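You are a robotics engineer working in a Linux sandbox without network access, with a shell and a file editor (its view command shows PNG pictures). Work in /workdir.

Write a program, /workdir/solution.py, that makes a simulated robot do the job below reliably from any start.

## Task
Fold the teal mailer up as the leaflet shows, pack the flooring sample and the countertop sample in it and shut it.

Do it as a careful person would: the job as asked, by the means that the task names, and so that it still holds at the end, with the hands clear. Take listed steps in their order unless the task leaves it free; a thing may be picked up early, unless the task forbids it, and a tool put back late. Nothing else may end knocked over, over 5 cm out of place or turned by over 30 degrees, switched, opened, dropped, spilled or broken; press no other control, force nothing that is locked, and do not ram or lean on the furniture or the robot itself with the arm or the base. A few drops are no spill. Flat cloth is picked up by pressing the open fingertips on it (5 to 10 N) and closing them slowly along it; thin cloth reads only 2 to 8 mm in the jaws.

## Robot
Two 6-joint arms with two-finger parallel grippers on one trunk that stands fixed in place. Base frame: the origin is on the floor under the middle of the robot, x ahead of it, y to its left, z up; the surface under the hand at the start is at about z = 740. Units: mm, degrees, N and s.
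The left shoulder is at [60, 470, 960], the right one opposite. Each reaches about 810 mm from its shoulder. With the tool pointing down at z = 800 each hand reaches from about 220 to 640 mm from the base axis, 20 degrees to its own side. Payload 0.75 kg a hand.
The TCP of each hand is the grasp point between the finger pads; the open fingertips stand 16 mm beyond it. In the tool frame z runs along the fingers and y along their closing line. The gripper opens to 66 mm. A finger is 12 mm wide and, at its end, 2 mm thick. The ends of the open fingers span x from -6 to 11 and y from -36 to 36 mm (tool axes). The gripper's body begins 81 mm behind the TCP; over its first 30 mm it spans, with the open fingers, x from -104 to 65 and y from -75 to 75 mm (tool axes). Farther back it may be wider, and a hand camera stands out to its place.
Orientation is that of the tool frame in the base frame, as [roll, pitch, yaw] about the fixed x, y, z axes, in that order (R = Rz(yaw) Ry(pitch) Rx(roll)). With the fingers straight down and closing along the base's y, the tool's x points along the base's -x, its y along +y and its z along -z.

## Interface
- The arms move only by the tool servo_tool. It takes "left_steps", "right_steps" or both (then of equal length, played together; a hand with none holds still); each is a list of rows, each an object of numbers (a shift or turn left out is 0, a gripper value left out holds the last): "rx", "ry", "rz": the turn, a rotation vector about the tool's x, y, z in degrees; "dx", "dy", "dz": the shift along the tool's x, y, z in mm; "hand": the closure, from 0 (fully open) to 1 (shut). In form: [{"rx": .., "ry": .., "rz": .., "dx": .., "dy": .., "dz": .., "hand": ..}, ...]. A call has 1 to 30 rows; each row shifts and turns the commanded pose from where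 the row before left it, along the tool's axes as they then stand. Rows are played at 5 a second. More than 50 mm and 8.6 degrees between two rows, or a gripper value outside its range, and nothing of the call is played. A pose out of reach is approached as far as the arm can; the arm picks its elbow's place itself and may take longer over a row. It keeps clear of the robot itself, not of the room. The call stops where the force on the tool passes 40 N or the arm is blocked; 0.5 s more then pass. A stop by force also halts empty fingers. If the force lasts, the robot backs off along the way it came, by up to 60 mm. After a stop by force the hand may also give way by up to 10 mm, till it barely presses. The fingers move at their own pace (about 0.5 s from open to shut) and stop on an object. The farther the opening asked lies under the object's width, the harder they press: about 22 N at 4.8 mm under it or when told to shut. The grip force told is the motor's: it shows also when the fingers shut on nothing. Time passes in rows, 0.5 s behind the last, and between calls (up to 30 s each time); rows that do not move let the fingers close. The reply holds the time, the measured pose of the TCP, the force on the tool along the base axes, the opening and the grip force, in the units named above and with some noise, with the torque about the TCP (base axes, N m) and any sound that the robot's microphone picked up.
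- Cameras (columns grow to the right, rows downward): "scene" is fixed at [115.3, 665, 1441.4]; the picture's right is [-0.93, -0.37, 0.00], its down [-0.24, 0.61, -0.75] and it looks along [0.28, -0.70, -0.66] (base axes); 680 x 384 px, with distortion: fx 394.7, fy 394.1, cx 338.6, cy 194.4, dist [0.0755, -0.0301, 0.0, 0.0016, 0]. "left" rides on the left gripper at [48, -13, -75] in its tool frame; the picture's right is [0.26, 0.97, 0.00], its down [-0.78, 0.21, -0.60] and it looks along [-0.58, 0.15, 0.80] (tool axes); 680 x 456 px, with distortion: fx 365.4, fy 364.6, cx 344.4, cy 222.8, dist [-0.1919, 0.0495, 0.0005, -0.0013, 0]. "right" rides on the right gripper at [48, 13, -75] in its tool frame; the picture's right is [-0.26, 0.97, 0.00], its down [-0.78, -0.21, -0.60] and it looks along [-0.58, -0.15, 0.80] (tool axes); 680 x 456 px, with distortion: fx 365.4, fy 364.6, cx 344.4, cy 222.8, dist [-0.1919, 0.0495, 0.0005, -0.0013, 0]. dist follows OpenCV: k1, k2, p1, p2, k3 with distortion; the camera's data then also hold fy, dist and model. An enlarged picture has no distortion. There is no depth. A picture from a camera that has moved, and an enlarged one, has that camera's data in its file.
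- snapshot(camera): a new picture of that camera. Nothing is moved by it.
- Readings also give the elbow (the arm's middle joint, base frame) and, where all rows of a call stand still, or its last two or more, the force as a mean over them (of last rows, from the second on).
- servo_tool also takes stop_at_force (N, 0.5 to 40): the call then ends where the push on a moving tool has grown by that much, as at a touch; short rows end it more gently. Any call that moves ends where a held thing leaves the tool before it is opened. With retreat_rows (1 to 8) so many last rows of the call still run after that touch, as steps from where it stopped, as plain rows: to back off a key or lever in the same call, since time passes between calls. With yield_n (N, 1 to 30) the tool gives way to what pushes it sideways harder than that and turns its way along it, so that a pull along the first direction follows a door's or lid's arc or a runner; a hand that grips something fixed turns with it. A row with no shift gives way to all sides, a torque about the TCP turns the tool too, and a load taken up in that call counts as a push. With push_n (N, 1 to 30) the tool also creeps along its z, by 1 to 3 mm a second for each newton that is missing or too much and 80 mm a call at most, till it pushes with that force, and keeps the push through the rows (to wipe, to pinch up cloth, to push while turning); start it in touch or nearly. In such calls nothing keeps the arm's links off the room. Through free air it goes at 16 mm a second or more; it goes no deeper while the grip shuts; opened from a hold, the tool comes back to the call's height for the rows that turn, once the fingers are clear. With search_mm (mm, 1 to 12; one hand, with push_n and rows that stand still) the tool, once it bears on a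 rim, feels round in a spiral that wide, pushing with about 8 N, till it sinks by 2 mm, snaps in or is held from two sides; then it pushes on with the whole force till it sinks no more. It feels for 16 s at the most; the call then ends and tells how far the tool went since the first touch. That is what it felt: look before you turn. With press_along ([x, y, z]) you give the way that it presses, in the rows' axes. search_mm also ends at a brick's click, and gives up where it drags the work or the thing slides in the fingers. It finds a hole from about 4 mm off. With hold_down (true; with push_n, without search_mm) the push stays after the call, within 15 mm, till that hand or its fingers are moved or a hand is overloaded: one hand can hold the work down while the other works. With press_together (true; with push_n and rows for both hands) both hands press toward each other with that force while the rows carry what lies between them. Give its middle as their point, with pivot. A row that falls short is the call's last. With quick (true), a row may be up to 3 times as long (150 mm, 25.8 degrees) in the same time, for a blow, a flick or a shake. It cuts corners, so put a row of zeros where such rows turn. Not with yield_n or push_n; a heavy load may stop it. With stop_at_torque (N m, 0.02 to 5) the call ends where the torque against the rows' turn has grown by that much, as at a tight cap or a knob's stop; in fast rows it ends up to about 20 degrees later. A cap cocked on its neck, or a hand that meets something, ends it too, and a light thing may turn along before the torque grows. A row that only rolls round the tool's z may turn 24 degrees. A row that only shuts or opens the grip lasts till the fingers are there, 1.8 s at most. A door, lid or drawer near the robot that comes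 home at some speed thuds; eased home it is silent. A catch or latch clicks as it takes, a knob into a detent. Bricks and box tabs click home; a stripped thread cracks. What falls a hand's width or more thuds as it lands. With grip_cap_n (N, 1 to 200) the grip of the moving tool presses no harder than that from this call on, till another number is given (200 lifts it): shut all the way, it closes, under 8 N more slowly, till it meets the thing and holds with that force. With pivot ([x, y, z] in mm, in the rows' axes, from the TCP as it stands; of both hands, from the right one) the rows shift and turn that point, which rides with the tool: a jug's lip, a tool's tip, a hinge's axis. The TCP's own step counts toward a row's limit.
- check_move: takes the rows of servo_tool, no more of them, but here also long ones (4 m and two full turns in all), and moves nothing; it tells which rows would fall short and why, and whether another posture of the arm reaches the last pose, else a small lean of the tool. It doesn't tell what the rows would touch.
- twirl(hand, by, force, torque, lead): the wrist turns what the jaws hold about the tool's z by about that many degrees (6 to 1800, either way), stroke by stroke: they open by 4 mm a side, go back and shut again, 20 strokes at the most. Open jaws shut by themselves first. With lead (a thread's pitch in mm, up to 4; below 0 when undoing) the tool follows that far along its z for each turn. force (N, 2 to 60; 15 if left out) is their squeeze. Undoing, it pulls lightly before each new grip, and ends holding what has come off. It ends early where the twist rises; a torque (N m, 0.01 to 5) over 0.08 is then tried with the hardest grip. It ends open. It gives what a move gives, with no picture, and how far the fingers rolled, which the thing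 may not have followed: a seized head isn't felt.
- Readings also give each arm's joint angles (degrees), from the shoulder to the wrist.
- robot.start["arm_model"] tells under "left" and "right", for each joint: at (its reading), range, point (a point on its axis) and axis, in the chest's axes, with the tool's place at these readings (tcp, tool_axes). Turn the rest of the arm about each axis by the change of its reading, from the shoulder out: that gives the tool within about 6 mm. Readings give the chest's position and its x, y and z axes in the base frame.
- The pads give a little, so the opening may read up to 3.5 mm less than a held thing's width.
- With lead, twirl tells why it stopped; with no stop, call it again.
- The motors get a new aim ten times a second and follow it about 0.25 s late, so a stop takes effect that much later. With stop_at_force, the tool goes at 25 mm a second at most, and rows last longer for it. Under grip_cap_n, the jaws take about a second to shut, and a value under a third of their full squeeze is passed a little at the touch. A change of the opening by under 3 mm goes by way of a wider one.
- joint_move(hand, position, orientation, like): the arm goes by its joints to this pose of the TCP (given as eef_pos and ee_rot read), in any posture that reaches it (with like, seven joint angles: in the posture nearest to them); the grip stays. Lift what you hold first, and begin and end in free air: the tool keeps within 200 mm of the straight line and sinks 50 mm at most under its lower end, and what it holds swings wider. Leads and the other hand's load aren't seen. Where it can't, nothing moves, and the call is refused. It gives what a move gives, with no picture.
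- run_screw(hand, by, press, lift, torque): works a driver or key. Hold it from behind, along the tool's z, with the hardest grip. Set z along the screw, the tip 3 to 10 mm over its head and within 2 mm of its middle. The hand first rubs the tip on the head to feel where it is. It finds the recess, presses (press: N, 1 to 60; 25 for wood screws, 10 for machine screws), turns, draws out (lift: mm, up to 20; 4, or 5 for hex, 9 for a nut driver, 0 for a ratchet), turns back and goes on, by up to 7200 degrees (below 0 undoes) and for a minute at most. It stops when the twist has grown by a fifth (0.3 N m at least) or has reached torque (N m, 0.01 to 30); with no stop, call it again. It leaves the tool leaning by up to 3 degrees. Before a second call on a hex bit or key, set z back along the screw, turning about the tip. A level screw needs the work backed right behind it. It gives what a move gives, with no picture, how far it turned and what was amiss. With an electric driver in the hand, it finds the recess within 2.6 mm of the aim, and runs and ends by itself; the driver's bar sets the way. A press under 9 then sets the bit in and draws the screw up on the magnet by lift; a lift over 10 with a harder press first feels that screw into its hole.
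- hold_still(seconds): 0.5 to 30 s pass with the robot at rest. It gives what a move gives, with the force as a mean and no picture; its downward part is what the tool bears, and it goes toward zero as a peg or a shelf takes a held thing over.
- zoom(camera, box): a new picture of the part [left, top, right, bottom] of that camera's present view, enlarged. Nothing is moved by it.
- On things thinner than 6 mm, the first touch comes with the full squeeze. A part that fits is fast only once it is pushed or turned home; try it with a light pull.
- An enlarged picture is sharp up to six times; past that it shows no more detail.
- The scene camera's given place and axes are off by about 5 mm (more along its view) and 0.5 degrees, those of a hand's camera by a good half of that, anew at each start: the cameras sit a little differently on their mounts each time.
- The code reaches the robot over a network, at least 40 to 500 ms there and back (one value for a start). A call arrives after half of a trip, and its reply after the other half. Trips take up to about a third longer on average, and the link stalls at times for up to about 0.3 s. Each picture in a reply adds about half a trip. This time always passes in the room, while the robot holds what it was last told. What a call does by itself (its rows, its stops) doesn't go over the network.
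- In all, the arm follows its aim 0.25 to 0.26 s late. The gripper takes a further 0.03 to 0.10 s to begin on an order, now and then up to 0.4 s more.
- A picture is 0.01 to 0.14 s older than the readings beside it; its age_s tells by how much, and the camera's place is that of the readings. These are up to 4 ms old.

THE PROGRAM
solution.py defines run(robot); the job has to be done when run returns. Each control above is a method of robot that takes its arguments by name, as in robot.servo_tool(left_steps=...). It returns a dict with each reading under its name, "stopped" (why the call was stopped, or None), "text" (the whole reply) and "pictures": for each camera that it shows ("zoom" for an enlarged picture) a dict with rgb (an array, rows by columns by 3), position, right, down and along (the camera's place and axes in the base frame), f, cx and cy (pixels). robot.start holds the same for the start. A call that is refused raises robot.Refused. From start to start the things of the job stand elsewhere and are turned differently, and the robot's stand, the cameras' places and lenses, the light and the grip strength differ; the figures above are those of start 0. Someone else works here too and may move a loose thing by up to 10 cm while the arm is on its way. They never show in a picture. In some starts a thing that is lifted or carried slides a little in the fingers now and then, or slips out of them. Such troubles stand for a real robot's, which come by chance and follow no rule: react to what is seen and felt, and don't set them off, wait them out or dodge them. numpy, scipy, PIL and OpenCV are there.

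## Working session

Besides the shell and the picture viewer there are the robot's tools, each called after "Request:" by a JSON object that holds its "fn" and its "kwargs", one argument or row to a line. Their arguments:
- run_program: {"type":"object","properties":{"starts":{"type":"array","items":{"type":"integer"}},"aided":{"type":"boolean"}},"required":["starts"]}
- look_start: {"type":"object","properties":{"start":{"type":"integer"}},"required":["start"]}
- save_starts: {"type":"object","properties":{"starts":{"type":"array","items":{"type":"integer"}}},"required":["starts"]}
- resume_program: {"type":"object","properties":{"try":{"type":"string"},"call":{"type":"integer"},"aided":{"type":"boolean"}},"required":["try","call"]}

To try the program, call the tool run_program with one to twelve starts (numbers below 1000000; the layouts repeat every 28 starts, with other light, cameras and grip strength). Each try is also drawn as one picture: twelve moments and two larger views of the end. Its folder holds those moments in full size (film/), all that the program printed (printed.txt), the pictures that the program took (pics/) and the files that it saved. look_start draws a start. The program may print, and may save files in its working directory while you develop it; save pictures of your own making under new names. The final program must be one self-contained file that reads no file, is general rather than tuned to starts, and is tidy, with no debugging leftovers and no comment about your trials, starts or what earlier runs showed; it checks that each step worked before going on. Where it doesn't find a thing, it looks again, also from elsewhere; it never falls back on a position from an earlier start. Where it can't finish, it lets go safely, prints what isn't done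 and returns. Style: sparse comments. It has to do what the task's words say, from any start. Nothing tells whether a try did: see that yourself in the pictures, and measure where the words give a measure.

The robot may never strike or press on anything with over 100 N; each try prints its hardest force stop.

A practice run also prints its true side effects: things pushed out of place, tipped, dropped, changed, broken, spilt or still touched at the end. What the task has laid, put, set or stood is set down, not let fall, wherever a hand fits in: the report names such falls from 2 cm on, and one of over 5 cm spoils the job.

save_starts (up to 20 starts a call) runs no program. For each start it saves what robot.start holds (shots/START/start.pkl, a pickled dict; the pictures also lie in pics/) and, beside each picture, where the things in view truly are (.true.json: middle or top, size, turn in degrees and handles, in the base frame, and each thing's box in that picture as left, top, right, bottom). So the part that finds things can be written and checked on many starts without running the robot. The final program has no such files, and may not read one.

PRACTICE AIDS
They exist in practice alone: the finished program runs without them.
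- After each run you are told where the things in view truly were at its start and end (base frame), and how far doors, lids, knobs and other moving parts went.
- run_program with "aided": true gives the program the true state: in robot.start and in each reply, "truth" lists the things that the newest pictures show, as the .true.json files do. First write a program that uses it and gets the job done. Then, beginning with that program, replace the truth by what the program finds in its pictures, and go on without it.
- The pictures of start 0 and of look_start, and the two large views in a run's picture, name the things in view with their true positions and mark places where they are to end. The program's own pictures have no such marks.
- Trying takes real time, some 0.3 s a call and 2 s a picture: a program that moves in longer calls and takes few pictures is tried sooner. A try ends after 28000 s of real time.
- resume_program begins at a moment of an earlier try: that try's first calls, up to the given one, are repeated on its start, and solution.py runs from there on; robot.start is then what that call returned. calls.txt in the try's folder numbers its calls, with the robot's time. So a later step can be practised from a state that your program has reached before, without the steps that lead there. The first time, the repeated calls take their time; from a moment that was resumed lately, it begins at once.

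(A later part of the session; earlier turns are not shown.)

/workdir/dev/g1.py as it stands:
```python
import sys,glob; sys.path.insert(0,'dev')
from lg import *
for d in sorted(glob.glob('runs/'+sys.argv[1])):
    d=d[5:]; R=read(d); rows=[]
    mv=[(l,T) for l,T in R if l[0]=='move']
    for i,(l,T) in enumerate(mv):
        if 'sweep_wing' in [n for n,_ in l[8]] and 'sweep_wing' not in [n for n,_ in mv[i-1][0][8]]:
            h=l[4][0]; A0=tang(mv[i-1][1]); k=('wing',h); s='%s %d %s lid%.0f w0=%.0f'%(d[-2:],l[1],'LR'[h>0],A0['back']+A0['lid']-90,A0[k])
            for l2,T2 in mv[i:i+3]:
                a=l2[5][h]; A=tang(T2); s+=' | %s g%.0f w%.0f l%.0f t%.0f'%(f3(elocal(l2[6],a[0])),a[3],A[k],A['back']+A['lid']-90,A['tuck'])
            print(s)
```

```bash
cd /workdir; python3 dev/g1.py '085_*' | cut -c1-220; cat dev/lg.py
```

```text
58 692 R lid-15 w0=0 | 111,131,101 g64 w0 l-15 t62 | 56,64,113 g38 w131 l-15 t62 | 48,71,113 g8 w172 l-11 t61
58 710 L lid-21 w0=0 | -116,126,101 g64 w2 l-21 t61 | -61,59,114 g38 w126 l-13 t61 | -54,67,113 g10 w166 l-9 t61
58 818 R lid0 w0=95 | 110,128,102 g66 w95 l0 t52 | 54,59,115 g38 w132 l-7 t52 | 48,69,114 g10 w169 l-4 t52
58 836 L lid-7 w0=90 | -116,126,103 g65 w90 l-7 t52 | -59,57,115 g39 w130 l-8 t52 | -53,65,115 g10 w168 l-5 t52
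58 955 R lid17 w0=100 | 112,128,103 g64 w100 l17 t53 | 57,60,115 g38 w100 l17 t53 | 49,67,115 g10 w100 l17 t53
58 984 L lid-7 w0=99 | -136,130,114 g66 w99 l-7 t53 | -116,129,103 g66 w99 l-7 t53 | -61,58,115 g38 w126 l-7 t53
62 768 R lid-16 w0=0 | 113,127,99 g64 w0 l-16 t66 | 58,61,112 g39 w128 l-16 t66 | 51,69,110 g9 w170 l-12 t65
62 786 L lid-21 w0=0 | -115,124,103 g66 w4 l-21 t65 | -68,64,115 g39 w99 l-11 t65 | -61,72,114 g12 w106 l-1 t65
62 808 L lid-12 w0=61 | -135,127,115 g65 w61 l-12 t65 | -115,125,103 g65 w61 l-12 t65 | -60,59,116 g38 w125 l-12 t65
62 915 R lid8 w0=98 | 111,129,99 g64 w98 l8 t115 | 80,83,113 g38 w105 l8 t115 | 53,73,109 g10 w168 l-1 t69
62 933 L lid-7 w0=90 | -135,134,114 g65 w90 l-7 t69 | -115,133,102 g65 w90 l-7 t69 | -61,64,117 g38 w126 l-7 t69
66 736 R lid-16 w0=0 | 111,129,102 g64 w2 l-16 t65 | 56,61,115 g38 w131 l-16 t65 | 49,70,114 g10 w170 l-12 t65
66 754 L lid-22 w0=0 | -113,129,104 g65 w4 l-22 t65 | -58,62,117 g39 w127 l-13 t64 | -53,70,116 g10 w167 l-9 t64
68 681 R lid-15 w0=0 | 113,127,104 g64 w2 l-15 t63 | 59,60,119 g38 w122 l-11 t62 | 52,69,118 g10 w164 l-7 t62
68 699 L lid-13 w0=0 | -113,128,106 g64 w0 l-13 t62 | -58,61,117 g38 w129 l-13 t62 | -52,70,117 g10 w168 l-10 t62
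69 679 R lid-13 w0=0 | 111,128,102 g66 w0 l-14 t60 | 57,60,114 g38 w129 l-13 t60 | 52,68,114 g9 w168 l-9 t60
69 697 L lid-16 w0=0 | -113,127,102 g64 w0 l-16 t60 | -60,60,114 g39 w131 l-14 t60 | -52,68,113 g10 w168 l-12 t59
69 801 R lid0 w0=98 | 111,129,103 g64 w98 l0 t52 | 57,60,115 g38 w134 l-8 t52 | 51,68,114 g10 w168 l-9 t52
69 819 L lid-10 w0=93 | -114,129,101 g65 w93 l-10 t52 | -58,60,114 g38 w135 l-9 t52 | -52,68,113 g10 w168 l-11 t52
69 941 R lid1 w0=100 | 114,129,102 g66 w100 l1 t56 | 59,61,114 g38 w129 l-7 t56 | 53,69,114 g10 w166 l-6 t55
69 959 L lid-8 w0=96 | -114,128,102 g65 w96 l-8 t55 | -59,60,115 g39 w132 l-8 t55 | -52,68,114 g9 w169 l-7 t55
75 691 R lid-15 w0=0 | 114,126,102 g64 w0 l-15 t63 | 60,60,115 g38 w121 l-14 t63 | 53,69,115 g10 w165 l-10 t62
75 709 L lid-16 w0=0 | -112,128,99 g63 w1 l-16 t62 | -58,61,113 g38 w128 l-14 t62 | -50,70,113 g11 w167 l-11 t62
75 817 R lid-3 w0=96 | 115,128,101 g66 w95 l-3 t63 | 57,60,114 g39 w126 l-6 t63 | 52,69,114 g10 w165 l-7 t63
75 835 L lid-8 w0=95 | -112,129,100 g65 w95 l-8 t63 | -56,59,111 g39 w133 l-7 t63 | -50,68,110 g8 w172 l-5 t62
85 675 R lid-15 w0=0 | 114,128,106 g66 w2 l-15 t62 | 60,60,117 g38 w121 l-11 t62 | 53,69,117 g10 w165 l-10 t62
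85 693 L lid-15 w0=0 | -113,129,105 g64 w0 l-15 t62 | -58,60,118 g38 w132 l-16 t62 | -51,69,117 g10 w170 l-10 t62
88 715 R lid-15 w0=0 | 111,126,101 g66 w2 l-15 t62 | 56,60,114 g38 w128 l-15 t62 | 50,68,112 g10 w167 l-10 t62
88 733 L lid-18 w0=0 | -111,133,102 g65 w3 l-18 t62 | -58,63,116 g38 w128 l-14 t62 | -52,72,115 g10 w167 l-9 t61
89 794 R lid-15 w0=0 | 112,126,104 g66 w0 l-15 t63 | 57,60,115 g38 w129 l-15 t63 | 51,67,114 g9 w168 l-12 t63
89 812 L lid-19 w0=0 | -112,126,102 g65 w4 l-19 t63 | -57,59,115 g39 w126 l-13 t63 | -51,67,114 g10 w168 l-8 t63
89 947 R lid-4 w0=98 | 112,130,105 g64 w98 l-4 t64 | 57,61,118 g38 w130 l-8 t63 | 50,70,117 g11 w165 l-10 t63
89 964 L lid-9 w0=97 | -113,129,103 g63 w97 l-9 t63 | -56,62,117 g38 w132 l-8 t63 | -51,70,117 g10 w167 l-8 t63
91 682 R lid-17 w0=0 | 112,130,103 g66 w3 l-17 t66 | 57,63,116 g38 w130 l-15 t65 | 50,72,115 g10 w168 l-11 t65
91 700 L lid-20 w0=0 | -112,130,103 g66 w3 l-20 t65 | -58,61,115 g38 w133 l-16 t65 | -50,69,116 g10 w170 l-11 t65
91 809 R lid0 w0=98 | 111,131,103 g66 w98 l0 t57 | 54,63,116 g39 w139 l-9 t57 | 49,71,115 g9 w172 l-11 t57
91 827 L lid-11 w0=89 | -112,129,104 g66 w89 l-11 t57 | -55,61,117 g38 w137 l-9 t57 | -49,69,116 g10 w169 l-9 t57
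92 699 R lid-13 w0=0 | 115,125,99 g66 w1 l-13 t61 | 66,67,113 g38 w99 l-10 t61 | 61,74,112 g11 w105 l-1 t61
92 721 R lid-10 w0=61 | 133,122,112 g65 w61 l-10 t60 | 113,122,99 g65 w61 l-10 t60 | 66,63,112 g38 w99 l-9 t60
92 744 R lid-9 w0=61 | 132,122,111 g65 w61 l-9 t60 | 113,121,98 g65 w61 l-9 t60 | 67,63,112 g38 w49 l-8 t60
92 767 R lid-5 w0=33 | 113,118,100 g66 w33 l-5 t60 | 60,50,112 g38 w124 l-7 t60 | 54,59,111 g10 w165 l-4 t60
92 785 L lid-12 w0=0 | -136,123,113 g63 w0 l-12 t60 | -115,122,102 g63 w0 l-12 t60 | -66,63,116 g38 w20 l22 t60
92 839 L lid-8 w0=17 | -137,130,112 g64 w17 l-8 t78 | -117,129,100 g64 w17 l-8 t78 | -65,67,116 g38 w19 l20 t78
92 862 L lid-2 w0=19 | -136,123,113 g65 w19 l-2 t60 | -116,122,101 g65 w19 l-2 t60 | -65,61,115 g38 w20 l21 t60
92 903 L lid-4 w0=19 | -137,128,111 g66 w19 l-4 t64 | -117,128,101 g66 w19 l-4 t64 | -64,64,114 g38 w20 l15 t64
93 809 R lid-14 w0=0 | 111,127,101 g64 w2 l-14 t62 | 56,59,112 g39 w128 l-13 t61 | 50,68,111 g10 w167 l-9 t61
93 827 L lid-20 w0=0 | -114,127,103 g66 w2 l-20 t61 | -58,58,117 g38 w127 l-13 t61 | -52,67,116 g10 w168 l-9 t61
"""lg.py RUN [s] : steps+events | lg.py RUN m lo hi : moves | lg.py RUN f lo hi : fits"""
import sys,pickle,glob,numpy as np
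NAME={1:'right',-1:'left'}
SHORT={'front wall':'front','back wall':'back','lid':'lid','tuck flap':'tuck'}
for s_,w_ in NAME.items(): SHORT.update({w_+' front ear':('front ear',s_),w_+' back ear':('back ear',s_),w_+' outer wall':('outer',s_),w_+' wall top':('rim',s_),w_+' inner wall':('inner',s_),w_+' lid wing':('wing',s_)})
ORDER=['front','back','lid','tuck']+[(n,s) for s in (1,-1) for n in('front ear','back ear','outer','rim','inner','wing')]
def tag(k): return k[0] if isinstance(k,str) else 'LR'[k[1]>0]+''.join(w[0] for w in k[0].split())
def tang(T): return {SHORT[n[12:]]:t['now'] for n,t in T.items() if n[12:] in SHORT and 'now' in t}
def read(d):
    L=pickle.load(open('runs/%s/log.pkl'%d,'rb')); T={}; out=[]
    for l in L:
        if l[0] in('move','pic'): T={**T,**l[7]}
        out.append((l,T))
    return out
def pose(T):
    m=T.get('teal mailer'); return 'M%.0f,%.0f,%.0f/%.0f/%.0f'%(*m['centre'],m['yaw'],m['tilt']) if m else 'M?'
def local(T,p):
    m=T['teal mailer']; a=np.radians(m['yaw']); d=p-[*m['centre'][:2],740]; return np.array([d[0]*np.cos(a)+d[1]*np.sin(a),-d[0]*np.sin(a)+d[1]*np.cos(a),d[2]])
def elocal(st,p,rel=False):
    a=np.radians(st[5]); d=p-(0 if rel else np.r_[st[:2],740]); return np.array([d[0]*np.cos(a)+d[1]*np.sin(a),-d[0]*np.sin(a)+d[1]*np.cos(a),d[2]])
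def place(w): return '>'.join(n for n,_ in w if n not in('<lambda>','until','action','go','together','play','call','view','zoomed','<listcomp>'))[-42:]
f3=lambda v:'%.0f,%.0f,%.0f'%tuple(v)
def changed(T,last):
    A=tang(T); s=' '.join('%s=%.0f'%(tag(k),A[k]) for k in ORDER if k in A and abs(A[k]-last.get(k,0))>=1); last.update({k:v for k,v in A.items() if abs(v-last.get(k,0))>=1}); return s
if __name__=='__main__':
  for d in sorted(glob.glob('runs/'+sys.argv[1])):
    d=d[5:]; mode=(sys.argv[2:] or 's')[0]; lo,hi=map(int,(sys.argv[3:]+['0','9999'])[:2] if len(sys.argv)!=4 else (sys.argv[3],9999)); last={}; print('==',d); t=0; g=None; w=[]
    for l,T in read(d):
        if l[0]=='move': t=l[2]
        if l[0] in('move','pic'): w=l[8]
        if l[0]=='fit' and g is None and 'teal mailer' in T: m=T['teal mailer']; g=l[2][[0,1,5]]-[*m['centre'][:2],m['yaw']]
        if not lo<=l[1]<=hi: continue
        if l[0]=='step': print('%d t%.0f %s %s -> [%d %s]'%(l[1],t,pose(T),changed(T,last) if mode=='s' else '',l[2],l[3]))
        elif l[0] in('failed','refused'): print('  ',l[1],'!!',l[2][:90],place(w))
        elif l[0]=='move':
            if mode=='m':
                print(l[1],place(l[8])[-22:],*['%s(%s e%s F%s g%.1f)'%('LR'[h>0],f3(elocal(l[6],a[0])),f3(elocal(l[6],a[0]-a[1],1)),f3(elocal(l[6],a[4],1)),a[3]) for h,a in l[5].items() if h in l[4] or 'both' in sys.argv],pose(T),changed(T,last),l[9] or '',l[10] or '')
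            elif l[10] or l[9] and 'held' not in l[9]: print('  ',l[1],place(l[8]),l[10] or '',(l[9] or '')[:60])
        elif l[0]=='fit' and mode in 'fe':
            m=T.get('teal mailer'); A=tang(T); e=l[2][[0,1,5]]-[*m['centre'][:2],m['yaw']]-g; bad=['%s %.0f/%.0f'%(tag(k),l[2][6+i],A[k]) for i,k in enumerate(ORDER) if k in A and abs(l[2][6+i]-A[k])>(4 if mode=='f' else 10)]
            if mode=='f' or bad or np.abs(e).max()>3: print('  ',l[1],place(w)[-26:],'%.1f,%.1f,%.1f'%tuple(e),'hits %d %.2f'%l[4:6],*bad)
        elif l[0]=='sample' and mode in 'fes':
            s=T.get(l[2]); print('  ',l[1],l[2][:5],place(w)[-12:],f3(l[3][[0,1,5]]),'true',s and f3([*s['centre'][:2],s['yaw']]),l[4],'%.2f'%l[5])
```

```bash
cd /workdir && python3 dev/lg.py '085_*' e | cut -c1-200
```

```text
== 085_start58
1 t0 M?  -> [0 finding the mailer]
53 t96 M341,-97,741/-91/0  -> [1 making room]
   60 floor _sample>peer 418,-408,218 true 419,-410,38 1 0.00
   68 count _sample>peer 379,246,29 true 379,246,-151 1 0.00
   70 count e_room>grasp 379,246,29 true 379,246,-151 1 0.00
   74 count e_room>grasp 379,246,29 true 355,312,-151 0 0.00
   74 !! the countertop sample was moved make_room>grasp
   84 count _sample>peer 354,311,29 true 355,312,-151 1 0.00
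   86 count e_room>grasp 355,311,29 true 355,312,-151 1 0.00
   90 count e_room>grasp 354,310,29 true 355,312,-151 1 0.00
106 t201 M341,-97,741/-91/0  -> [2 right back ear]
183 t324 M308,7,741/-88/0  -> [3 left back ear]
244 t425 M310,1,742/-90/0  -> [4 front wall]
   321 fold_front>stands>look 0.1,-1.4,-0.7 hits 465 0.92 Rfe -2/-30 Lfe 5/-30
321 t568 M347,18,742/-54/0  -> [5 right front ear]
   325 d_upright>still_there>look 0.3,-0.9,-0.7 hits 343 0.93 Rfe -2/-30 Lfe 5/-30
   338 front_ear>bring>slide>look -0.6,-1.9,-0.6 hits 515 0.93 Rfe -3/-30 Lfe 5/-30
   342 old_front>still_there>look -0.1,-1.9,-0.7 hits 388 0.87 Rfe -3/-30 Lfe 5/-30
   356 fold_front_ear>look -0.7,-1.6,-0.0 hits 512 0.94 Lfe 5/-30
356 t645 M314,3,742/-90/0  -> [6 left front ear]
   360 old_front>still_there>look -0.5,-0.3,-0.1 hits 347 0.97 Lfe 5/-30
374 t692 M314,0,742/-90/0  -> [7 prying the right side flap]
407 t744 M314,4,742/-91/0  -> [8 prying the left side flap]
439 t795 M313,2,742/-91/0  -> [9 back wall]
469 t851 M309,24,742/-74/0  -> [10 leaning the lid back]
477 t878 M308,24,742/-74/0  -> [11 right side wall]
   515 fold_right_side>fold_side>roll_side click, click 
   534 old_side>look_at_side>look 0.6,-0.9,-0.7 hits 235 0.97 Rfe 100/90 Rbe 101/90
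534 t1016 M308,25,741/-74/0  -> [12 left side wall]
   585 fold_left_side>fold_side>roll_side click, click 
   603 old_side>look_at_side>look -0.4,-0.5,-1.3 hits 290 0.97 Lfe 101/90
613 t1193 M342,2,741/-90/0  -> [13 packing the samples]
   615 floor sample>grasp 419,-409,218 true 419,-410,38 1 0.00
   619 floor sample>grasp 418,-407,215 true 419,-410,38 1 0.00
   637 count sample>grasp 351,309,-0 true 352,310,179 1 0.00
   641 count sample>grasp 350,309,-0 true 352,310,179 1 0.00
657 t1277 M342,1,741/-90/0  -> [14 tuck flap]
682 t1336 M342,2,741/-91/0  -> [15 right wing]
700 t1386 M342,3,741/-90/0  -> [16 left wing]
   704 old_front>still_there>look 0.3,-2.3,-1.0 hits 246 0.86 t 71/61
718 t1434 M343,2,741/-91/0  -> [17 shutting the lid]
   756 t>is_shut>look_at_lid>look 0.2,-1.9,-0.2 hits 410 0.96 t 26/42 Rw 103/92
   760 >hold_rim>still_there>look 0.0,-1.4,-0.4 hits 320 0.94 t 26/42 Rw 103/92
   774 swing_lid>still_there>look 0.4,-1.1,-0.2 hits 308 0.98 Rw 103/92
   911 swing_lid>still_there>look 0.5,-0.7,-0.7 hits 273 0.94 t 42/24
   963 fold_wing>look_at_lid>look -8.2,4.2,12.6 hits 186 0.31 t 78/53
   1038 t>is_shut>look_at_lid>look 0.1,-1.6,-0.7 hits 492 0.99 l 105/93
1038 t2150 M354,1,741/-90/0  -> [18 end]
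== 085_start62
1 t0 M?  -> [0 finding the mailer]
53 t92 M307,96,741/-101/0  -> [1 making room]
   60 floor _sample>peer 476,-277,1 true 481,-273,-179 1 0.00
   62 floor e_room>grasp 475,-277,1 true 481,-273,-179 1 0.00
   66 floor e_room>grasp 475,-276,1 true 481,-273,-179 1 0.00
   84 count _sample>peer 512,272,131 true 512,276,131 1 0.00
   86 count e_room>grasp 511,272,131 true 512,276,131 1 0.00
   90 count e_room>grasp 510,272,130 true 512,276,131 1 0.00
106 t191 M307,96,741/-101/0  -> [2 right back ear]
188 t314 M308,14,741/-89/0  -> [3 left back ear]
251 t412 M309,8,742/-90/0  -> [4 front wall]
   297 !! the flap slipped off the finger fold_front>pry
   366 fold_front>stands>look -0.7,-0.3,0.6 hits 394 0.94 Rfe -3/-25 Lfe -0/-25
366 t613 M339,12,742/-54/0  -> [5 right front ear]
   370 d_upright>still_there>look -0.5,-0.9,0.6 hits 358 0.94 Rfe -2/-25 Lfe -0/-25
   383 front_ear>bring>slide>look -0.8,0.6,0.4 hits 375 0.98 Rfe -2/-25 Lfe -0/-25
   387 old_front>still_there>look -0.4,0.1,0.4 hits 376 0.98 Rfe -2/-25 Lfe -1/-25
   401 fold_front_ear>look -1.2,-0.3,0.2 hits 405 0.98 Lfe -1/-25
401 t689 M318,2,742/-89/0  -> [6 left front ear]
   405 old_front>still_there>look -1.5,0.2,0.1 hits 262 0.99 Lfe -0/-25
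419 t735 M319,1,742/-89/0  -> [7 prying the right side flap]
455 t788 M320,4,742/-90/0  -> [8 prying the left side flap]
488 t837 M320,-2,742/-89/0  -> [9 back wall]
520 t892 M314,27,742/-74/0  -> [10 leaning the lid back]
528 t920 M314,28,742/-74/0  -> [11 right side wall]
   570 fold_right_side>fold_side>roll_side click, click 
   585 old_side>look_at_side>look -0.5,0.2,0.4 hits 305 0.94 Rfe 100/90 Rbe 101/90
585 t1042 M312,25,742/-74/0  -> [12 left side wall]
   644 fold_left_side>fold_side>roll_side click, click 
   660 old_side>look_at_side>look -0.9,-2.4,0.7 hits 258 0.94 Lfe 100/90
670 t1232 M343,8,741/-89/0  -> [13 packing the samples]
   672 floor sample>grasp 478,-303,0 true 483,-300,-179 1 0.00
   676 floor sample>grasp 477,-303,1 true 483,-300,-179 1 0.00
   694 count sample>grasp 490,307,-1 true 491,311,179 1 0.00
   698 count sample>grasp 490,307,-1 true 429,359,179 0 0.00
   698 !! the countertop sample was moved pack>pack_sample>grasp
   711 count _sample>peer 429,355,-1 true 429,359,179 1 0.00
   713 count sample>grasp 428,355,-1 true 429,359,179 1 0.00
   717 count sample>grasp 428,354,-2 true 429,359,179 1 0.00
733 t1339 M342,8,741/-89/0  -> [14 tuck flap]
758 t1398 M337,9,741/-90/0  -> [15 right wing]
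776 t1445 M336,9,741/-90/0  -> [16 left wing]
   794 fold_wing>look_at_lid>look 5.7,3.0,1.3 hits 355 0.84
   794 !! the wing sprang back fold_wing>look_at_lid>look
817 t1544 M345,5,741/-91/0  -> [17 shutting the lid]
   851 t>is_shut>look_at_lid>look -1.1,3.5,0.8 hits 210 0.91 Rw 27/92
   855 t>is_shut>look_at_lid>look -1.2,3.5,0.8 hits 215 0.92 Rw 27/92
   859 >hold_rim>still_there>look -1.2,-1.2,0.3 hits 188 0.96 Rw 31/92
   871 swing_lid>still_there>look 0.4,-2.1,0.7 hits 182 0.85 t 42/54 Rw 32/92
   905 tuck>done>look_at_lid>look 2.6,3.6,1.1 hits 401 0.90
   923 fold_wing>look_at_lid>look -0.8,3.6,0.3 hits 438 0.92
   927 old_front>still_there>look -1.2,3.2,0.5 hits 272 0.93
   942 fold_wing>look_at_lid>look -0.4,3.0,1.2 hits 415 0.93
   976 t>is_shut>look_at_lid>look 0.4,3.0,0.5 hits 316 0.94
988 t1920 M359,8,741/-92/0  -> [18 end]
== 085_start66
1 t0 M?  -> [0 finding the mailer]
53 t83 M366,-87,741/-110/0  -> [1 making room]
   60 floor _sample>peer 309,-405,111 true 309,-405,111 1 0.00
   68 count _sample>peer 345,292,149 true 348,295,149 1 0.00
   70 count e_room>grasp 345,292,149 true 348,295,149 1 0.00
   74 count e_room>grasp 344,292,149 true 348,295,149 1 0.00
90 t154 M366,-87,741/-110/0  -> [2 right back ear]
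167 t262 M321,9,742/-91/0  -> [3 left back ear]
237 t356 M323,5,742/-93/0  -> [4 front wall]
   307 fold_front>fold  stopped in row 18 (left hand): the force on the tool passed 
   309 !! an arm was stopped: stopped in row 18 (left hand): the force on the tool passed its limit  fold_front>fold>halt>sync
   317 fold_front>look -0.5,-1.6,-0.1 hits 441 0.93 f 123/83
   359 fold_front>stands>look -0.4,-1.3,-0.4 hits 433 0.91 Rfe -4/-24 Lfe -5/-24
359 t554 M337,14,742/-57/0  -> [5 right front ear]
   363 d_upright>still_there>look 0.1,-0.9,-0.4 hits 340 0.93 Rfe -4/-24 Lfe -5/-24
   376 front_ear>bring>slide>look 0.1,-0.9,-0.8 hits 545 0.93 Rfe -3/-24 Lfe -6/-24
   380 old_front>still_there>look 0.5,-0.7,-0.9 hits 444 0.93 Rfe -2/-24 Lfe -7/-24
   394 fold_front_ear>look 0.2,-0.3,-0.8 hits 549 0.97 Lfe -9/-24
394 t622 M317,-1,742/-89/0  -> [6 left front ear]
   398 old_front>still_there>look 0.3,-0.3,-0.7 hits 425 0.99 Lfe -8/-24
412 t665 M318,-3,742/-91/0  -> [7 prying the right side flap]
444 t709 M319,6,742/-92/0  -> [8 prying the left side flap]
476 t753 M319,-2,742/-91/0  -> [9 back wall]
507 t802 M314,24,741/-76/0  -> [10 leaning the lid back]
515 t828 M314,24,741/-76/0  -> [11 right side wall]
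   556 fold_right_side>fold_side>roll_side click, click 
   572 old_side>look_at_side>look -1.0,2.2,-0.5 hits 286 0.98 Rfe 101/90 Rbe 102/90
572 t942 M311,26,741/-78/0  -> [12 left side wall]
   628 fold_left_side>fold_side>roll_side click, click 
   646 old_side>look_at_side>look 0.8,-0.1,-0.3 hits 279 0.95 Lfe 100/90
655 t1100 M340,3,741/-90/0  -> [13 packing the samples]
   657 floor sample>grasp 309,-405,111 true 309,-405,111 1 0.00
   661 floor sample>grasp 309,-404,111 true 309,-405,111 1 0.00
   681 count sample>grasp 342,303,-0 true 344,307,180 1 0.00
   685 count sample>grasp 341,303,-1 true 344,307,180 1 0.00
702 t1176 M340,3,741/-90/0  -> [14 tuck flap]
726 t1229 M340,3,741/-90/0  -> [15 right wing]
744 t1274 M339,3,741/-90/0  -> [16 left wing]
762 t1318 M342,1,741/-91/0  -> [17 shutting the lid]
808 t1409 M346,0,741/-96/0  -> [18 end]
== 085_start68
1 t0 M?  -> [0 finding the mailer]
53 t92 M322,-44,741/-92/0  -> [1 making room]
   60 floor _sample>peer 398,-407,125 true 402,-410,-54 1 0.00
   68 count _sample>peer 361,273,92 true 360,273,92 1 0.00
   70 count e_room>grasp 360,274,92 true 360,273,92 1 0.00
   74 count e_room>grasp 359,274,91 true 360,273,92 1 0.00
89 t170 M322,-44,741/-92/0  -> [2 right back ear]
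166 t286 M310,7,741/-88/0  -> [3 left back ear]
224 t377 M313,-2,742/-90/0  -> [4 front wall]
   300 fold_front>stands>look 0.3,-0.5,0.1 hits 455 0.87 Rfe 3/-19 Lfe 1/-19
300 t515 M345,11,741/-54/0  -> [5 right front ear]
   304 d_upright>still_there>look 0.4,-0.6,0.0 hits 376 0.88 Rfe 3/-19 Lfe 0/-19
   317 front_ear>bring>slide>look 0.2,-0.8,0.0 hits 551 0.95 Rfe 3/-19 Lfe -0/-19
   321 old_front>still_there>look 0.0,-1.5,0.1 hits 412 0.94 Rfe 3/-19 Lfe -0/-19
   335 fold_front_ear>look -0.1,-0.7,-0.5 hits 553 0.96 Lfe -0/-19
335 t589 M318,-2,742/-89/0  -> [6 left front ear]
   339 old_front>still_there>look -0.5,-0.2,-0.4 hits 411 0.97 Lfe 0/-19
353 t634 M317,-3,742/-90/0  -> [7 prying the right side flap]
387 t685 M316,2,742/-90/0  -> [8 prying the left side flap]
420 t734 M317,-7,742/-90/0  -> [9 back wall]
451 t788 M310,26,741/-74/0  -> [10 leaning the lid back]
459 t815 M310,25,741/-74/0  -> [11 right side wall]
   505 fold_right_side>fold_side>roll_side click, click 
   521 old_side>look_at_side>look 1.1,0.5,-0.1 hits 227 0.85 Rfe 100/90 Rbe 103/90
521 t941 M309,27,741/-75/0  -> [12 left side wall]
   572 fold_left_side>fold_side>roll_side click, click 
   590 old_side>look_at_side>look 0.0,0.5,-0.8 hits 210 0.90 Lfe 101/90
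600 t1113 M342,0,741/-89/0  -> [13 packing the samples]
   602 floor sample>grasp 398,-406,125 true 402,-410,-54 1 0.00
   606 floor sample>grasp 398,-405,125 true 402,-410,-54 1 0.00
   625 count sample>grasp 359,306,1 true 359,306,-179 1 0.00
   629 count sample>grasp 359,304,-0 true 359,306,-179 1 0.00
646 t1195 M342,0,741/-89/0  -> [14 tuck flap]
671 t1253 M342,1,741/-89/0  -> [15 right wing]
689 t1300 M344,4,741/-88/0  -> [16 left wing]
707 t1348 M345,3,741/-88/0  -> [17 shutting the lid]
   755 t>is_shut>look_at_lid>look 0.1,-0.9,-0.4 hits 475 1.00 l 108/93
755 t1449 M350,1,741/-92/0  -> [18 end]
== 085_start69
1 t0 M?  -> [0 finding the mailer]
53 t82 M360,-5,741/-123/0  -> [1 making room]
   60 floor _sample>peer 362,-339,89 true 360,-343,90 1 0.00
   68 count _sample>peer 366,393,204 true 363,391,24 1 0.00
72 t130 M360,-5,741/-123/0  -> [2 right back ear]
   86 _back_ear>bring>slide>look -3.9,-0.4,1.3 hits 297 0.59
163 t254 M312,4,742/-91/0  -> [3 left back ear]
228 t342 M313,-5,741/-93/0  -> [4 front wall]
   304 fold_front>stands>look -0.3,-0.3,1.0 hits 466 0.92 Rfe 2/-19 Lfe 2/-19
304 t466 M338,12,742/-55/0  -> [5 right front ear]
   308 d_upright>still_there>look -0.0,-1.0,1.0 hits 408 0.94 Rfe 1/-19 Lfe 2/-19
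   321 front_ear>bring>slide>look -0.5,-0.7,0.1 hits 521 0.88 Rfe 1/-19 Lfe -0/-19
   325 old_front>still_there>look -0.5,-0.8,0.1 hits 450 0.94 Rfe 1/-19 Lfe -1/-19
   339 fold_front_ear>look 0.4,-0.4,0.9 hits 541 0.94 Lfe -1/-19
339 t534 M315,-5,742/-91/0  -> [6 left front ear]
   343 old_front>still_there>look 0.3,0.0,1.0 hits 422 0.95 Lfe -1/-19
357 t576 M316,-6,742/-91/0  -> [7 prying the right side flap]
389 t619 M316,-3,742/-91/0  -> [8 prying the left side flap]
425 t665 M316,-8,742/-90/0  -> [9 back wall]
457 t715 M307,19,742/-74/0  -> [10 leaning the lid back]
465 t740 M307,20,742/-74/0  -> [11 right side wall]
   501 fold_right_side>fold_side>roll_side click, click 
   517 old_side>look_at_side>look -0.5,0.9,1.2 hits 337 0.97 Rfe 100/90 Rbe 101/90
517 t849 M310,21,741/-73/0  -> [12 left side wall]
   573 fold_left_side>fold_side>roll_side click, click 
599 t998 M337,1,741/-90/0  -> [13 packing the samples]
   601 floor sample>grasp 361,-339,89 true 360,-343,90 1 0.00
   605 floor sample>grasp 361,-339,89 true 360,-343,90 1 0.00
   624 count sample>grasp 366,392,204 true 363,391,24 1 0.00
   628 count sample>grasp 365,391,204 true 363,391,24 1 0.00
644 t1071 M337,1,741/-90/0  -> [14 tuck flap]
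669 t1126 M337,1,741/-90/0  -> [15 right wing]
687 t1169 M338,2,741/-91/0  -> [16 left wing]
705 t1214 M336,2,741/-90/0  -> [17 shutting the lid]
1013 t1832 M356,0,741/-97/0  -> [18 end]
== 085_start75
1 t0 M?  -> [0 finding the mailer]
53 t87 M255,-82,741/-111/0  -> [1 making room]
   60 floor _sample>peer 456,-335,153 true 455,-344,153 1 0.00
   68 count _sample>peer 350,321,77 true 350,317,77 1 0.00
   70 count e_room>grasp 351,322,77 true 350,317,77 1 0.00
   74 count e_room>grasp 351,322,77 true 323,228,77 0 0.00
   74 !! the countertop sample was moved make_room>grasp
   84 count _sample>peer 323,233,77 true 323,228,77 1 0.00
   86 count e_room>grasp 322,233,77 true 323,228,77 1 0.00
   90 count e_room>grasp 322,234,77 true 323,228,77 1 0.00
104 t191 M255,-82,741/-111/0  -> [2 right back ear]
173 t296 M318,-8,741/-89/0  -> [3 left back ear]
238 t390 M319,-14,742/-91/0  -> [4 front wall]
   315 fold_front>stands>look -0.6,-1.8,0.2 hits 469 0.92 Rfe 2/-25 Lfe 1/-25
315 t522 M347,15,742/-54/0  -> [5 right front ear]
   319 d_upright>still_there>look -0.4,-2.1,0.1 hits 400 0.95 Rfe 2/-25 Lfe 1/-25
   332 front_ear>bring>slide>look -0.2,-1.7,0.5 hits 490 0.90 Rfe 2/-25 Lfe -0/-25
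   336 old_front>still_there>look 0.4,-1.7,0.4 hits 443 0.94 Rfe 1/-25 Lfe -1/-25
   350 fold_front_ear>look -0.3,-1.5,-0.1 hits 508 0.93 Lfe -0/-25
350 t592 M320,-6,742/-89/0  -> [6 left front ear]
   354 old_front>still_there>look -0.4,-1.0,-0.1 hits 343 0.94 Lfe -0/-25
368 t636 M320,-7,742/-90/0  -> [7 prying the right side flap]
400 t683 M320,-5,742/-91/0  -> [8 prying the left side flap]
435 t732 M320,-7,742/-90/0  -> [9 back wall]
465 t783 M314,19,741/-74/0  -> [10 leaning the lid back]
473 t810 M314,19,741/-74/0  -> [11 right side wall]
   513 fold_right_side>fold_side>roll_side click, click 
   527 old_side>look_at_side>look -0.2,0.8,0.4 hits 320 0.96 Rfe 100/90 Rbe 102/90
527 t924 M315,17,742/-74/0  -> [12 left side wall]
   585 fold_left_side>fold_side>roll_side click, click 
   601 old_side>look_at_side>look -0.5,-1.1,0.1 hits 297 0.95 Lfe 100/90
611 t1081 M342,-3,741/-90/0  -> [13 packing the samples]
   613 floor sample>grasp 455,-335,153 true 455,-344,153 1 0.00
< truncated lines 256-299 >
...2,-1 true 422,-309,0 1 0.00
   601 floor sample>grasp 418,-301,-1 true 422,-309,0 1 0.00
   619 count sample>grasp 317,365,-1 true 317,360,180 1 0.00
   623 count sample>grasp 317,365,-1 true 317,360,180 1 0.00
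640 t1058 M338,-1,741/-89/0  -> [14 tuck flap]
   665 tuck>done>look_at_lid>look -1.5,-3.9,0.7 hits 320 0.98
665 t1112 M337,-1,741/-91/0  -> [15 right wing]
   683 fold_wing>look_at_lid>look -1.0,-4.7,0.6 hits 315 0.98
683 t1157 M337,0,741/-91/0  -> [16 left wing]
   687 old_front>still_there>look -1.5,-4.5,0.6 hits 188 0.98
   701 fold_wing>look_at_lid>look -1.3,-4.2,0.7 hits 288 0.92
701 t1202 M336,-2,741/-92/0  -> [17 shutting the lid]
   735 t>is_shut>look_at_lid>look -0.9,-4.5,-0.2 hits 257 1.00
   747 t>is_shut>look_at_lid>look -0.8,-4.5,0.8 hits 272 1.00
747 t1292 M338,-4,741/-98/0  -> [18 end]
== 085_start88
1 t0 M?  -> [0 finding the mailer]
53 t86 M339,38,741/-89/0  -> [1 making room]
   60 floor _sample>peer 426,-331,279 true 428,-337,99 1 0.00
   68 count _sample>peer 331,353,234 true 332,350,54 1 0.00
72 t138 M339,38,741/-89/0  -> [2 right back ear]
   119 !! the finger got on top of the flap fold_back_ear>pry>land
191 t292 M308,3,741/-88/0  -> [3 left back ear]
252 t381 M312,-7,741/-91/0  -> [4 front wall]
   326 fold_front>stands>look 0.1,-0.9,-0.2 hits 406 0.94 Rfe 1/-26 Lfe 0/-26
326 t509 M348,15,742/-53/0  -> [5 right front ear]
   330 d_upright>still_there>look 0.9,-1.9,-0.1 hits 347 0.98 Rfe 1/-26 Lfe 0/-26
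   343 front_ear>bring>slide>look 0.1,-0.3,0.6 hits 375 0.91 Rfe 1/-26 Lfe 0/-26
   347 old_front>still_there>look 0.7,-0.8,0.6 hits 345 0.94 Rfe 1/-26 Lfe 0/-26
   361 fold_front_ear>look 0.5,-1.1,0.1 hits 375 0.92 Lfe 0/-26
361 t582 M318,-7,742/-89/0  -> [6 left front ear]
   365 old_front>still_there>look 0.0,0.3,0.2 hits 256 0.96 Lfe 0/-26
379 t626 M320,-10,742/-89/0  -> [7 prying the right side flap]
413 t674 M319,-3,742/-91/0  -> [8 prying the left side flap]
448 t722 M319,-9,742/-90/0  -> [9 back wall]
480 t775 M314,18,741/-75/0  -> [10 leaning the lid back]
488 t802 M314,17,741/-75/0  -> [11 right side wall]
   529 fold_right_side>fold_side>roll_side click, click 
   547 old_side>look_at_side>look 0.8,-0.7,0.5 hits 274 0.95 Rfe 100/90 Rbe 101/90
547 t931 M310,18,741/-78/0  -> [12 left side wall]
   611 fold_left_side>fold_side>roll_side click, click 
   627 old_side>look_at_side>look 0.6,-0.6,0.3 hits 214 0.97 Lfe 102/90
636 t1102 M340,-1,741/-89/0  -> [13 packing the samples]
   638 floor sample>grasp 427,-331,279 true 428,-337,99 1 0.00
   642 floor sample>grasp 428,-330,279 true 428,-337,99 1 0.00
   660 count sample>grasp 331,353,234 true 332,350,54 1 0.00
   664 count sample>grasp 331,352,234 true 332,350,54 1 0.00
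680 t1178 M340,-1,741/-89/0  -> [14 tuck flap]
   694 swing_lid>still_there>look 1.8,-4.1,0.8 hits 276 0.98
705 t1234 M342,-3,741/-89/0  -> [15 right wing]
723 t1280 M342,-2,741/-89/0  -> [16 left wing]
   727 old_front>still_there>look -1.6,-3.1,0.3 hits 247 0.95
741 t1325 M344,-3,741/-89/0  -> [17 shutting the lid]
   774 t>is_shut>look_at_lid>look -0.5,-3.0,0.5 hits 326 1.00 l 103/92
   778 square_up>still_there>look 2.3,-3.6,0.7 hits 152 0.94 l 103/92
   786 t>is_shut>look_at_lid>look -0.5,-2.5,0.8 hits 358 0.98 l 103/92
786 t1419 M348,-5,741/-97/0  -> [18 end]
== 085_start89
1 t0 M?  -> [0 finding the mailer]
53 t80 M279,18,741/-74/0  -> [1 making room]
   60 floor _sample>peer 263,-288,168 true 258,-291,-12 1 0.00
   62 floor e_room>grasp 263,-288,168 true 258,-291,-12 1 0.00
   66 floor e_room>grasp 263,-287,168 true 258,-291,-12 1 0.00
   86 count _sample>peer 270,418,51 true 266,419,51 1 0.00
90 t147 M279,18,741/-74/0  -> [2 right back ear]
177 t255 M307,5,742/-88/0  -> [3 left back ear]
249 t346 M310,-1,742/-89/0  -> [4 front wall]
   295 !! the flap slipped off the finger fold_front>pry
   382 fold_front>stands>look -0.5,0.2,0.7 hits 479 0.92 Rfe -3/-28 Lfe 1/-28
382 t547 M341,21,741/-55/0  -> [5 right front ear]
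   386 d_upright>still_there>look -0.4,0.1,0.6 hits 384 0.92 Rfe -4/-28 Lfe 1/-28
   399 front_ear>bring>slide>look -0.1,0.7,0.5 hits 498 0.92 Rfe -5/-28 Lfe -0/-28
   403 old_front>still_there>look 0.2,0.6,0.5 hits 425 0.90 Rfe -5/-28 Lfe -1/-28
   417 fold_front_ear>look -0.4,0.9,-0.1 hits 501 0.92 Lfe -1/-28
417 t614 M313,-2,742/-88/0  -> [6 left front ear]
   421 old_front>still_there>look -0.4,0.9,-0.1 hits 377 0.90 Lfe -0/-28
435 t656 M313,-3,742/-89/0  -> [7 prying the right side flap]
472 t702 M313,3,742/-90/0  -> [8 prying the left side flap]
505 t745 M313,0,742/-90/0  -> [9 back wall]
535 t790 M307,23,741/-75/0  -> [10 leaning the lid back]
543 t816 M307,23,742/-75/0  -> [11 right side wall]
   588 fold_right_side>fold_side>roll_side click, click 
   604 old_side>look_at_side>look -0.8,1.6,0.7 hits 312 0.89 Rfe 101/90 Rbe 102/90
604 t931 M307,22,742/-75/0  -> [12 left side wall]
   666 fold_left_side>fold_side>roll_side click, click 
694 t1096 M337,2,741/-89/0  -> [13 packing the samples]
   696 floor sample>grasp 298,-304,1 true 294,-307,1 1 0.00
   700 floor sample>grasp 298,-304,1 true 335,-238,0 0 0.00
   700 !! the flooring sample was moved pack>pack_sample>grasp
   713 floor _sample>peer 340,-236,-0 true 335,-238,0 1 0.00
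   715 floor sample>grasp 339,-235,-0 true 335,-238,0 1 0.00
   719 floor sample>grasp 338,-235,-0 true 335,-238,0 1 0.00
   738 count sample>grasp 269,418,51 true 266,419,51 1 0.00
   742 count sample>grasp 269,417,51 true 266,419,51 1 0.00
759 t1191 M337,2,741/-89/0  -> [14 tuck flap]
784 t1245 M334,4,741/-89/0  -> [15 right wing]
802 t1288 M331,4,741/-89/0  -> [16 left wing]
820 t1332 M332,4,741/-88/0  -> [17 shutting the lid]
   840 shut>push>push_lid_shut  stopped in row 14 (right hand): the force on the tool passed
   842 !! an arm was stopped: stopped in row 14 (right hand): the force on the tool passed its limit shut>push>push_lid_shut>halt>sync
   848 shut>look 19.4,-0.8,2.7 hits 106 0.28 l -13/8
   848 shut>look -1.1,0.4,0.3 hits 266 0.73 l -12/8
   857 shut>reopen>bring>slide>shove  stopped in row 13 (right hand): the force on the tool passed
   859 !! an arm was stopped: stopped in row 13 (right hand): the force on the tool passed its limit shut>reopen>bring>slide>shove>halt>sync
   886 swing_lid>still_there>look -1.3,-1.6,0.1 hits 225 0.98 t 42/63
   1021 t>is_shut>look_at_lid>look -0.3,0.1,0.6 hits 435 0.98 l 103/93
1021 t1696 M342,4,741/-96/0  -> [18 end]
== 085_start91
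1 t0 M?  -> [0 finding the mailer]
53 t79 M266,39,741/-65/0  -> [1 making room]
   60 floor _sample>peer 364,-325,60 true 365,-328,-120 1 0.00
   62 floor e_room>grasp 363,-325,60 true 365,-328,-120 1 0.00
   66 floor e_room>grasp 363,-325,60 true 365,-328,-120 1 0.00
   72 !! the flooring sample is not in the fingers make_room>park
   82 floor _sample>peer 362,-322,57 true 363,-325,-123 1 0.00
   84 floor e_room>grasp 361,-322,57 true 363,-325,-123 1 0.00
   88 floor e_room>grasp 361,-322,57 true 363,-325,-123 1 0.00
   107 count _sample>peer 334,381,246 true 334,384,-114 1 0.00
111 t178 M266,39,741/-65/0  -> [2 right back ear]
185 t276 M318,11,742/-88/0  -> [3 left back ear]
245 t356 M321,3,741/-90/0  -> [4 front wall]
   319 fold_front>stands>look -0.9,0.0,0.3 hits 475 0.93 Rfe 1/-18 Lfe 0/-18
319 t475 M348,23,742/-54/0  -> [5 right front ear]
   323 d_upright>still_there>look -0.9,-0.0,0.3 hits 395 0.91 Rfe -1/-18 Lfe 0/-18
   336 front_ear>bring>slide>look -0.2,0.9,0.6 hits 506 0.88 Rfe 0/-18 Lfe 0/-18
   340 old_front>still_there>look -0.3,1.4,0.6 hits 446 0.92 Rfe 0/-18 Lfe 0/-18
   354 fold_front_ear>look -0.4,0.8,0.2 hits 529 0.92 Lfe 0/-18
354 t542 M317,1,742/-89/0  -> [6 left front ear]
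   358 old_front>still_there>look -0.2,0.7,0.2 hits 391 0.92 Lfe 0/-18
372 t584 M318,0,742/-90/0  -> [7 prying the right side flap]
404 t625 M318,7,742/-91/0  -> [8 prying the left side flap]
436 t666 M319,-1,742/-90/0  -> [9 back wall]
466 t711 M315,23,741/-75/0  -> [10 leaning the lid back]
474 t736 M314,23,742/-75/0  -> [11 right side wall]
   505 fold_right_side>fold_side>roll_side click, click 
   521 old_side>look_at_side>look -1.0,1.3,0.2 hits 313 0.91 Rfe 101/90 Rbe 101/90
521 t840 M312,23,742/-77/0  -> [12 left side wall]
   576 fold_left_side>fold_side>roll_side click, click 
602 t993 M343,1,741/-90/0  -> [13 packing the samples]
   604 floor sample>grasp 359,-304,-0 true 361,-307,180 1 0.00
   608 floor sample>grasp 359,-303,-0 true 361,-307,180 1 0.00
   626 count sample>grasp 334,382,246 true 334,384,-114 1 0.00
   630 count sample>grasp 334,381,246 true 334,384,-114 1 0.00
647 t1062 M343,1,741/-90/0  -> [14 tuck flap]
672 t1116 M341,1,741/-91/0  -> [15 right wing]
690 t1159 M341,1,741/-91/0  -> [16 left wing]
   694 old_front>still_there>look -2.2,-3.9,-0.7 hits 243 0.93
   708 fold_wing>look_at_lid>look -2.2,0.6,0.2 hits 338 0.94 Rw 59/97
708 t1203 M339,1,741/-92/0  -> [17 shutting the lid]
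   712 >hold_rim>still_there>look -1.7,1.6,0.8 hits 296 0.97 Rw 58/97
   743 t>is_shut>look_at_lid>look -1.2,-2.5,0.0 hits 225 0.90 t 85/46 Rw 58/97
   747 t>is_shut>look_at_lid>look -1.3,-0.5,0.3 hits 248 0.96 t 33/46 Rw 58/97
   751 >hold_rim>still_there>look -1.5,0.4,0.3 hits 181 0.98 t 33/46 Rw 58/97
   765 swing_lid>still_there>look -1.0,0.2,0.0 hits 177 0.97 Rw 58/97
   780 old_front>still_there>look -1.7,3.3,0.4 hits 384 0.97
   803 old_front>still_there>look -0.8,3.0,0.3 hits 342 0.98
   821 old_front>still_there>look -1.7,-4.2,0.2 hits 238 0.96
881 t1541 M343,2,741/-95/0  -> [18 end]
== 085_start92
1 t0 M?  -> [0 finding the mailer]
53 t81 M297,-21,741/-98/0  -> [1 making room]
   60 floor _sample>peer 375,-300,4 true 379,-299,-175 1 0.00
   62 floor e_room>grasp 374,-300,4 true 379,-299,-175 1 0.00
   66 floor e_room>grasp 374,-300,4 true 431,-311,-175 0 0.00
   66 !! the flooring sample was moved make_room>grasp
   76 floor _sample>peer 426,-313,4 true 431,-311,-175 1 0.00
   84 count _sample>peer 345,297,83 true 347,301,83 1 0.00
   86 count e_room>grasp 344,298,83 true 347,301,83 1 0.00
   90 count e_room>grasp 344,298,83 true 347,301,83 1 0.00
106 t177 M297,-21,741/-98/0  -> [2 right back ear]
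186 t280 M313,10,742/-88/0  -> [3 left back ear]
246 t364 M316,5,742/-90/0  -> [4 front wall]
   318 fold_front>fold>look 1.4,-4.0,0.6 hits 214 0.95 f 120/110
   326 fold_front>stands>look 0.0,-1.5,0.1 hits 469 0.95 Rfe -5/-15 Lfe 1/-15
326 t484 M343,20,742/-54/0  -> [5 right front ear]
   330 d_upright>still_there>look 0.1,-1.9,0.1 hits 333 0.94 Lfe 1/-15
   343 front_ear>bring>slide>look -0.6,-1.4,0.8 hits 556 0.95 Lfe 0/-15
   347 old_front>still_there>look -0.9,-2.2,0.8 hits 390 0.94 Lfe -1/-15
   361 fold_front_ear>look -0.2,-0.7,0.6 hits 514 0.97 Lfe -2/-15
361 t551 M320,-1,742/-90/0  -> [6 left front ear]
   365 old_front>still_there>look 0.3,-0.1,0.5 hits 399 0.95 Lfe -3/-15
379 t592 M319,-3,742/-91/0  -> [7 prying the right side flap]
413 t638 M318,0,742/-92/0  -> [8 prying the left side flap]
446 t682 M317,-3,742/-91/0  -> [9 back wall]
475 t728 M311,27,742/-74/0  -> [10 leaning the lid back]
   483 lean_lid_back>look -0.6,-3.2,0.3 hits 433 0.98
483 t753 M311,28,742/-74/0  -> [11 right side wall]
   519 fold_right_side>fold_side>roll_side click, click 
   535 old_side>look_at_side>look -0.5,-1.6,0.6 hits 208 0.80 Rfe 100/90 Rbe 100/90
535 t861 M310,26,742/-73/0  -> [12 left side wall]
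   591 fold_left_side>fold_side>roll_side click, click 
   609 old_side>look_at_side>look -0.1,-0.8,0.2 hits 265 0.88 Lfe 100/90
619 t1021 M346,6,741/-90/0  -> [13 packing the samples]
   621 floor sample>grasp 425,-312,4 true 431,-311,-175 1 0.00
   625 floor sample>grasp 424,-312,4 true 431,-311,-175 1 0.00
   643 count sample>grasp 341,304,-0 true 343,308,0 1 0.00
   647 count sample>grasp 340,303,-1 true 343,308,0 1 0.00
664 t1093 M346,6,741/-89/0  -> [14 tuck flap]
689 t1147 M343,6,741/-89/0  -> [15 right wing]
   707 !! the wing sprang back fold_wing>look_at_lid>look
   730 !! the wing sprang back fold_wing>look_at_lid>look
   753 !! the wing sprang back fold_wing>look_at_lid>look
775 t1333 M344,17,741/-85/0  -> [16 left wing]
   794 !! the wing sprang back fold_wing>look_at_lid>look
   805 !! the fingers missed the card old_wing>bring>slide>hold_front>pinch>grip
   811 fold_wing>bring>look -30.7,-2.3,2.0 hits 120 0.26 t 52/78
   811 fold_wing>bring>look -1.5,-2.0,0.9 hits 483 0.91 t 52/78
   815 old_front>still_there>look -1.8,-2.6,0.4 hits 333 0.94 t 52/78
   829 fold_wing>bring>slide>look -0.3,-1.8,-0.1 hits 467 0.96 t 52/78
   833 old_front>still_there>look -0.7,-1.8,0.2 hits 268 0.96 t 52/78
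   848 !! the wing sprang back fold_wing>look_at_lid>look
   871 !! the wing sprang back fold_wing>look_at_lid>look
   912 !! the wing sprang back fold_wing>look_at_lid>look
   916 !! could not fold the left wing fold_wing>look
== 085_start93
1 t0 M?  -> [0 finding the mailer]
53 t90 M338,37,741/-122/0  -> [1 making room]
   60 floor _sample>peer 395,-307,5 true 397,-308,5 1 0.00
   68 count _sample>peer 482,333,132 true 482,334,132 1 0.00
72 t144 M338,37,741/-122/0  -> [2 right back ear]
144 t256 M313,11,742/-92/0  -> [3 left back ear]
   196 fold_back_ear>fold>look -0.6,-0.8,-0.6 hits 226 0.90 Lbe 121/131
204 t348 M316,9,742/-93/0  -> [4 front wall]
   251 !! the flap slipped off the finger fold_front>pry
   304 !! the flap slipped off the finger fold_front>pry
   360 !! the flap slipped off the finger fold_front>pry
   429 fold_front>stands>look -1.3,-1.0,-0.2 hits 465 0.93 Rfe 4/-26 Lfe 4/-26
429 t719 M340,17,742/-53/0  -> [5 right front ear]
   433 d_upright>still_there>look -1.0,-1.3,-0.1 hits 387 0.91 Rfe 4/-26 Lfe 5/-26
   446 front_ear>bring>slide>look -0.6,-0.1,0.4 hits 481 0.90 Rfe 4/-26 Lfe 4/-26
   450 old_front>still_there>look 0.0,-0.1,0.5 hits 446 0.93 Rfe 4/-26 Lfe 3/-26
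   464 fold_front_ear>look -0.3,-0.9,0.0 hits 510 0.93 Lfe 1/-26
464 t795 M320,-4,742/-89/0  -> [6 left front ear]
   468 old_front>still_there>look -0.4,-0.4,0.0 hits 381 0.94 Lfe -0/-26
482 t840 M322,-4,742/-89/0  -> [7 prying the right side flap]
517 t891 M322,5,742/-89/0  -> [8 prying the left side flap]
551 t941 M322,0,742/-89/0  -> [9 back wall]
582 t994 M312,24,742/-74/0  -> [10 leaning the lid back]
590 t1021 M312,24,742/-74/0  -> [11 right side wall]
   629 fold_right_side>fold_side>roll_side click, click 
   645 old_side>look_at_side>look -0.4,0.8,-0.6 hits 329 0.96 Rfe 101/90 Rbe 101/90
645 t1140 M311,26,741/-74/0  -> [12 left side wall]
   701 fold_left_side>fold_side>roll_side click, click 
729 t1303 M341,1,741/-90/0  -> [13 packing the samples]
   731 floor sample>grasp 394,-307,5 true 397,-308,5 1 0.00
   735 floor sample>grasp 394,-307,5 true 397,-308,5 1 0.00
   753 count sample>grasp 482,333,132 true 482,334,132 1 0.00
   757 count sample>grasp 482,332,132 true 482,334,132 1 0.00
774 t1384 M339,1,741/-90/0  -> [14 tuck flap]
799 t1442 M340,0,741/-90/0  -> [15 right wing]
817 t1488 M341,1,741/-90/0  -> [16 left wing]
835 t1536 M341,0,741/-90/0  -> [17 shutting the lid]
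883 t1635 M343,-1,741/-95/0  -> [18 end]
```

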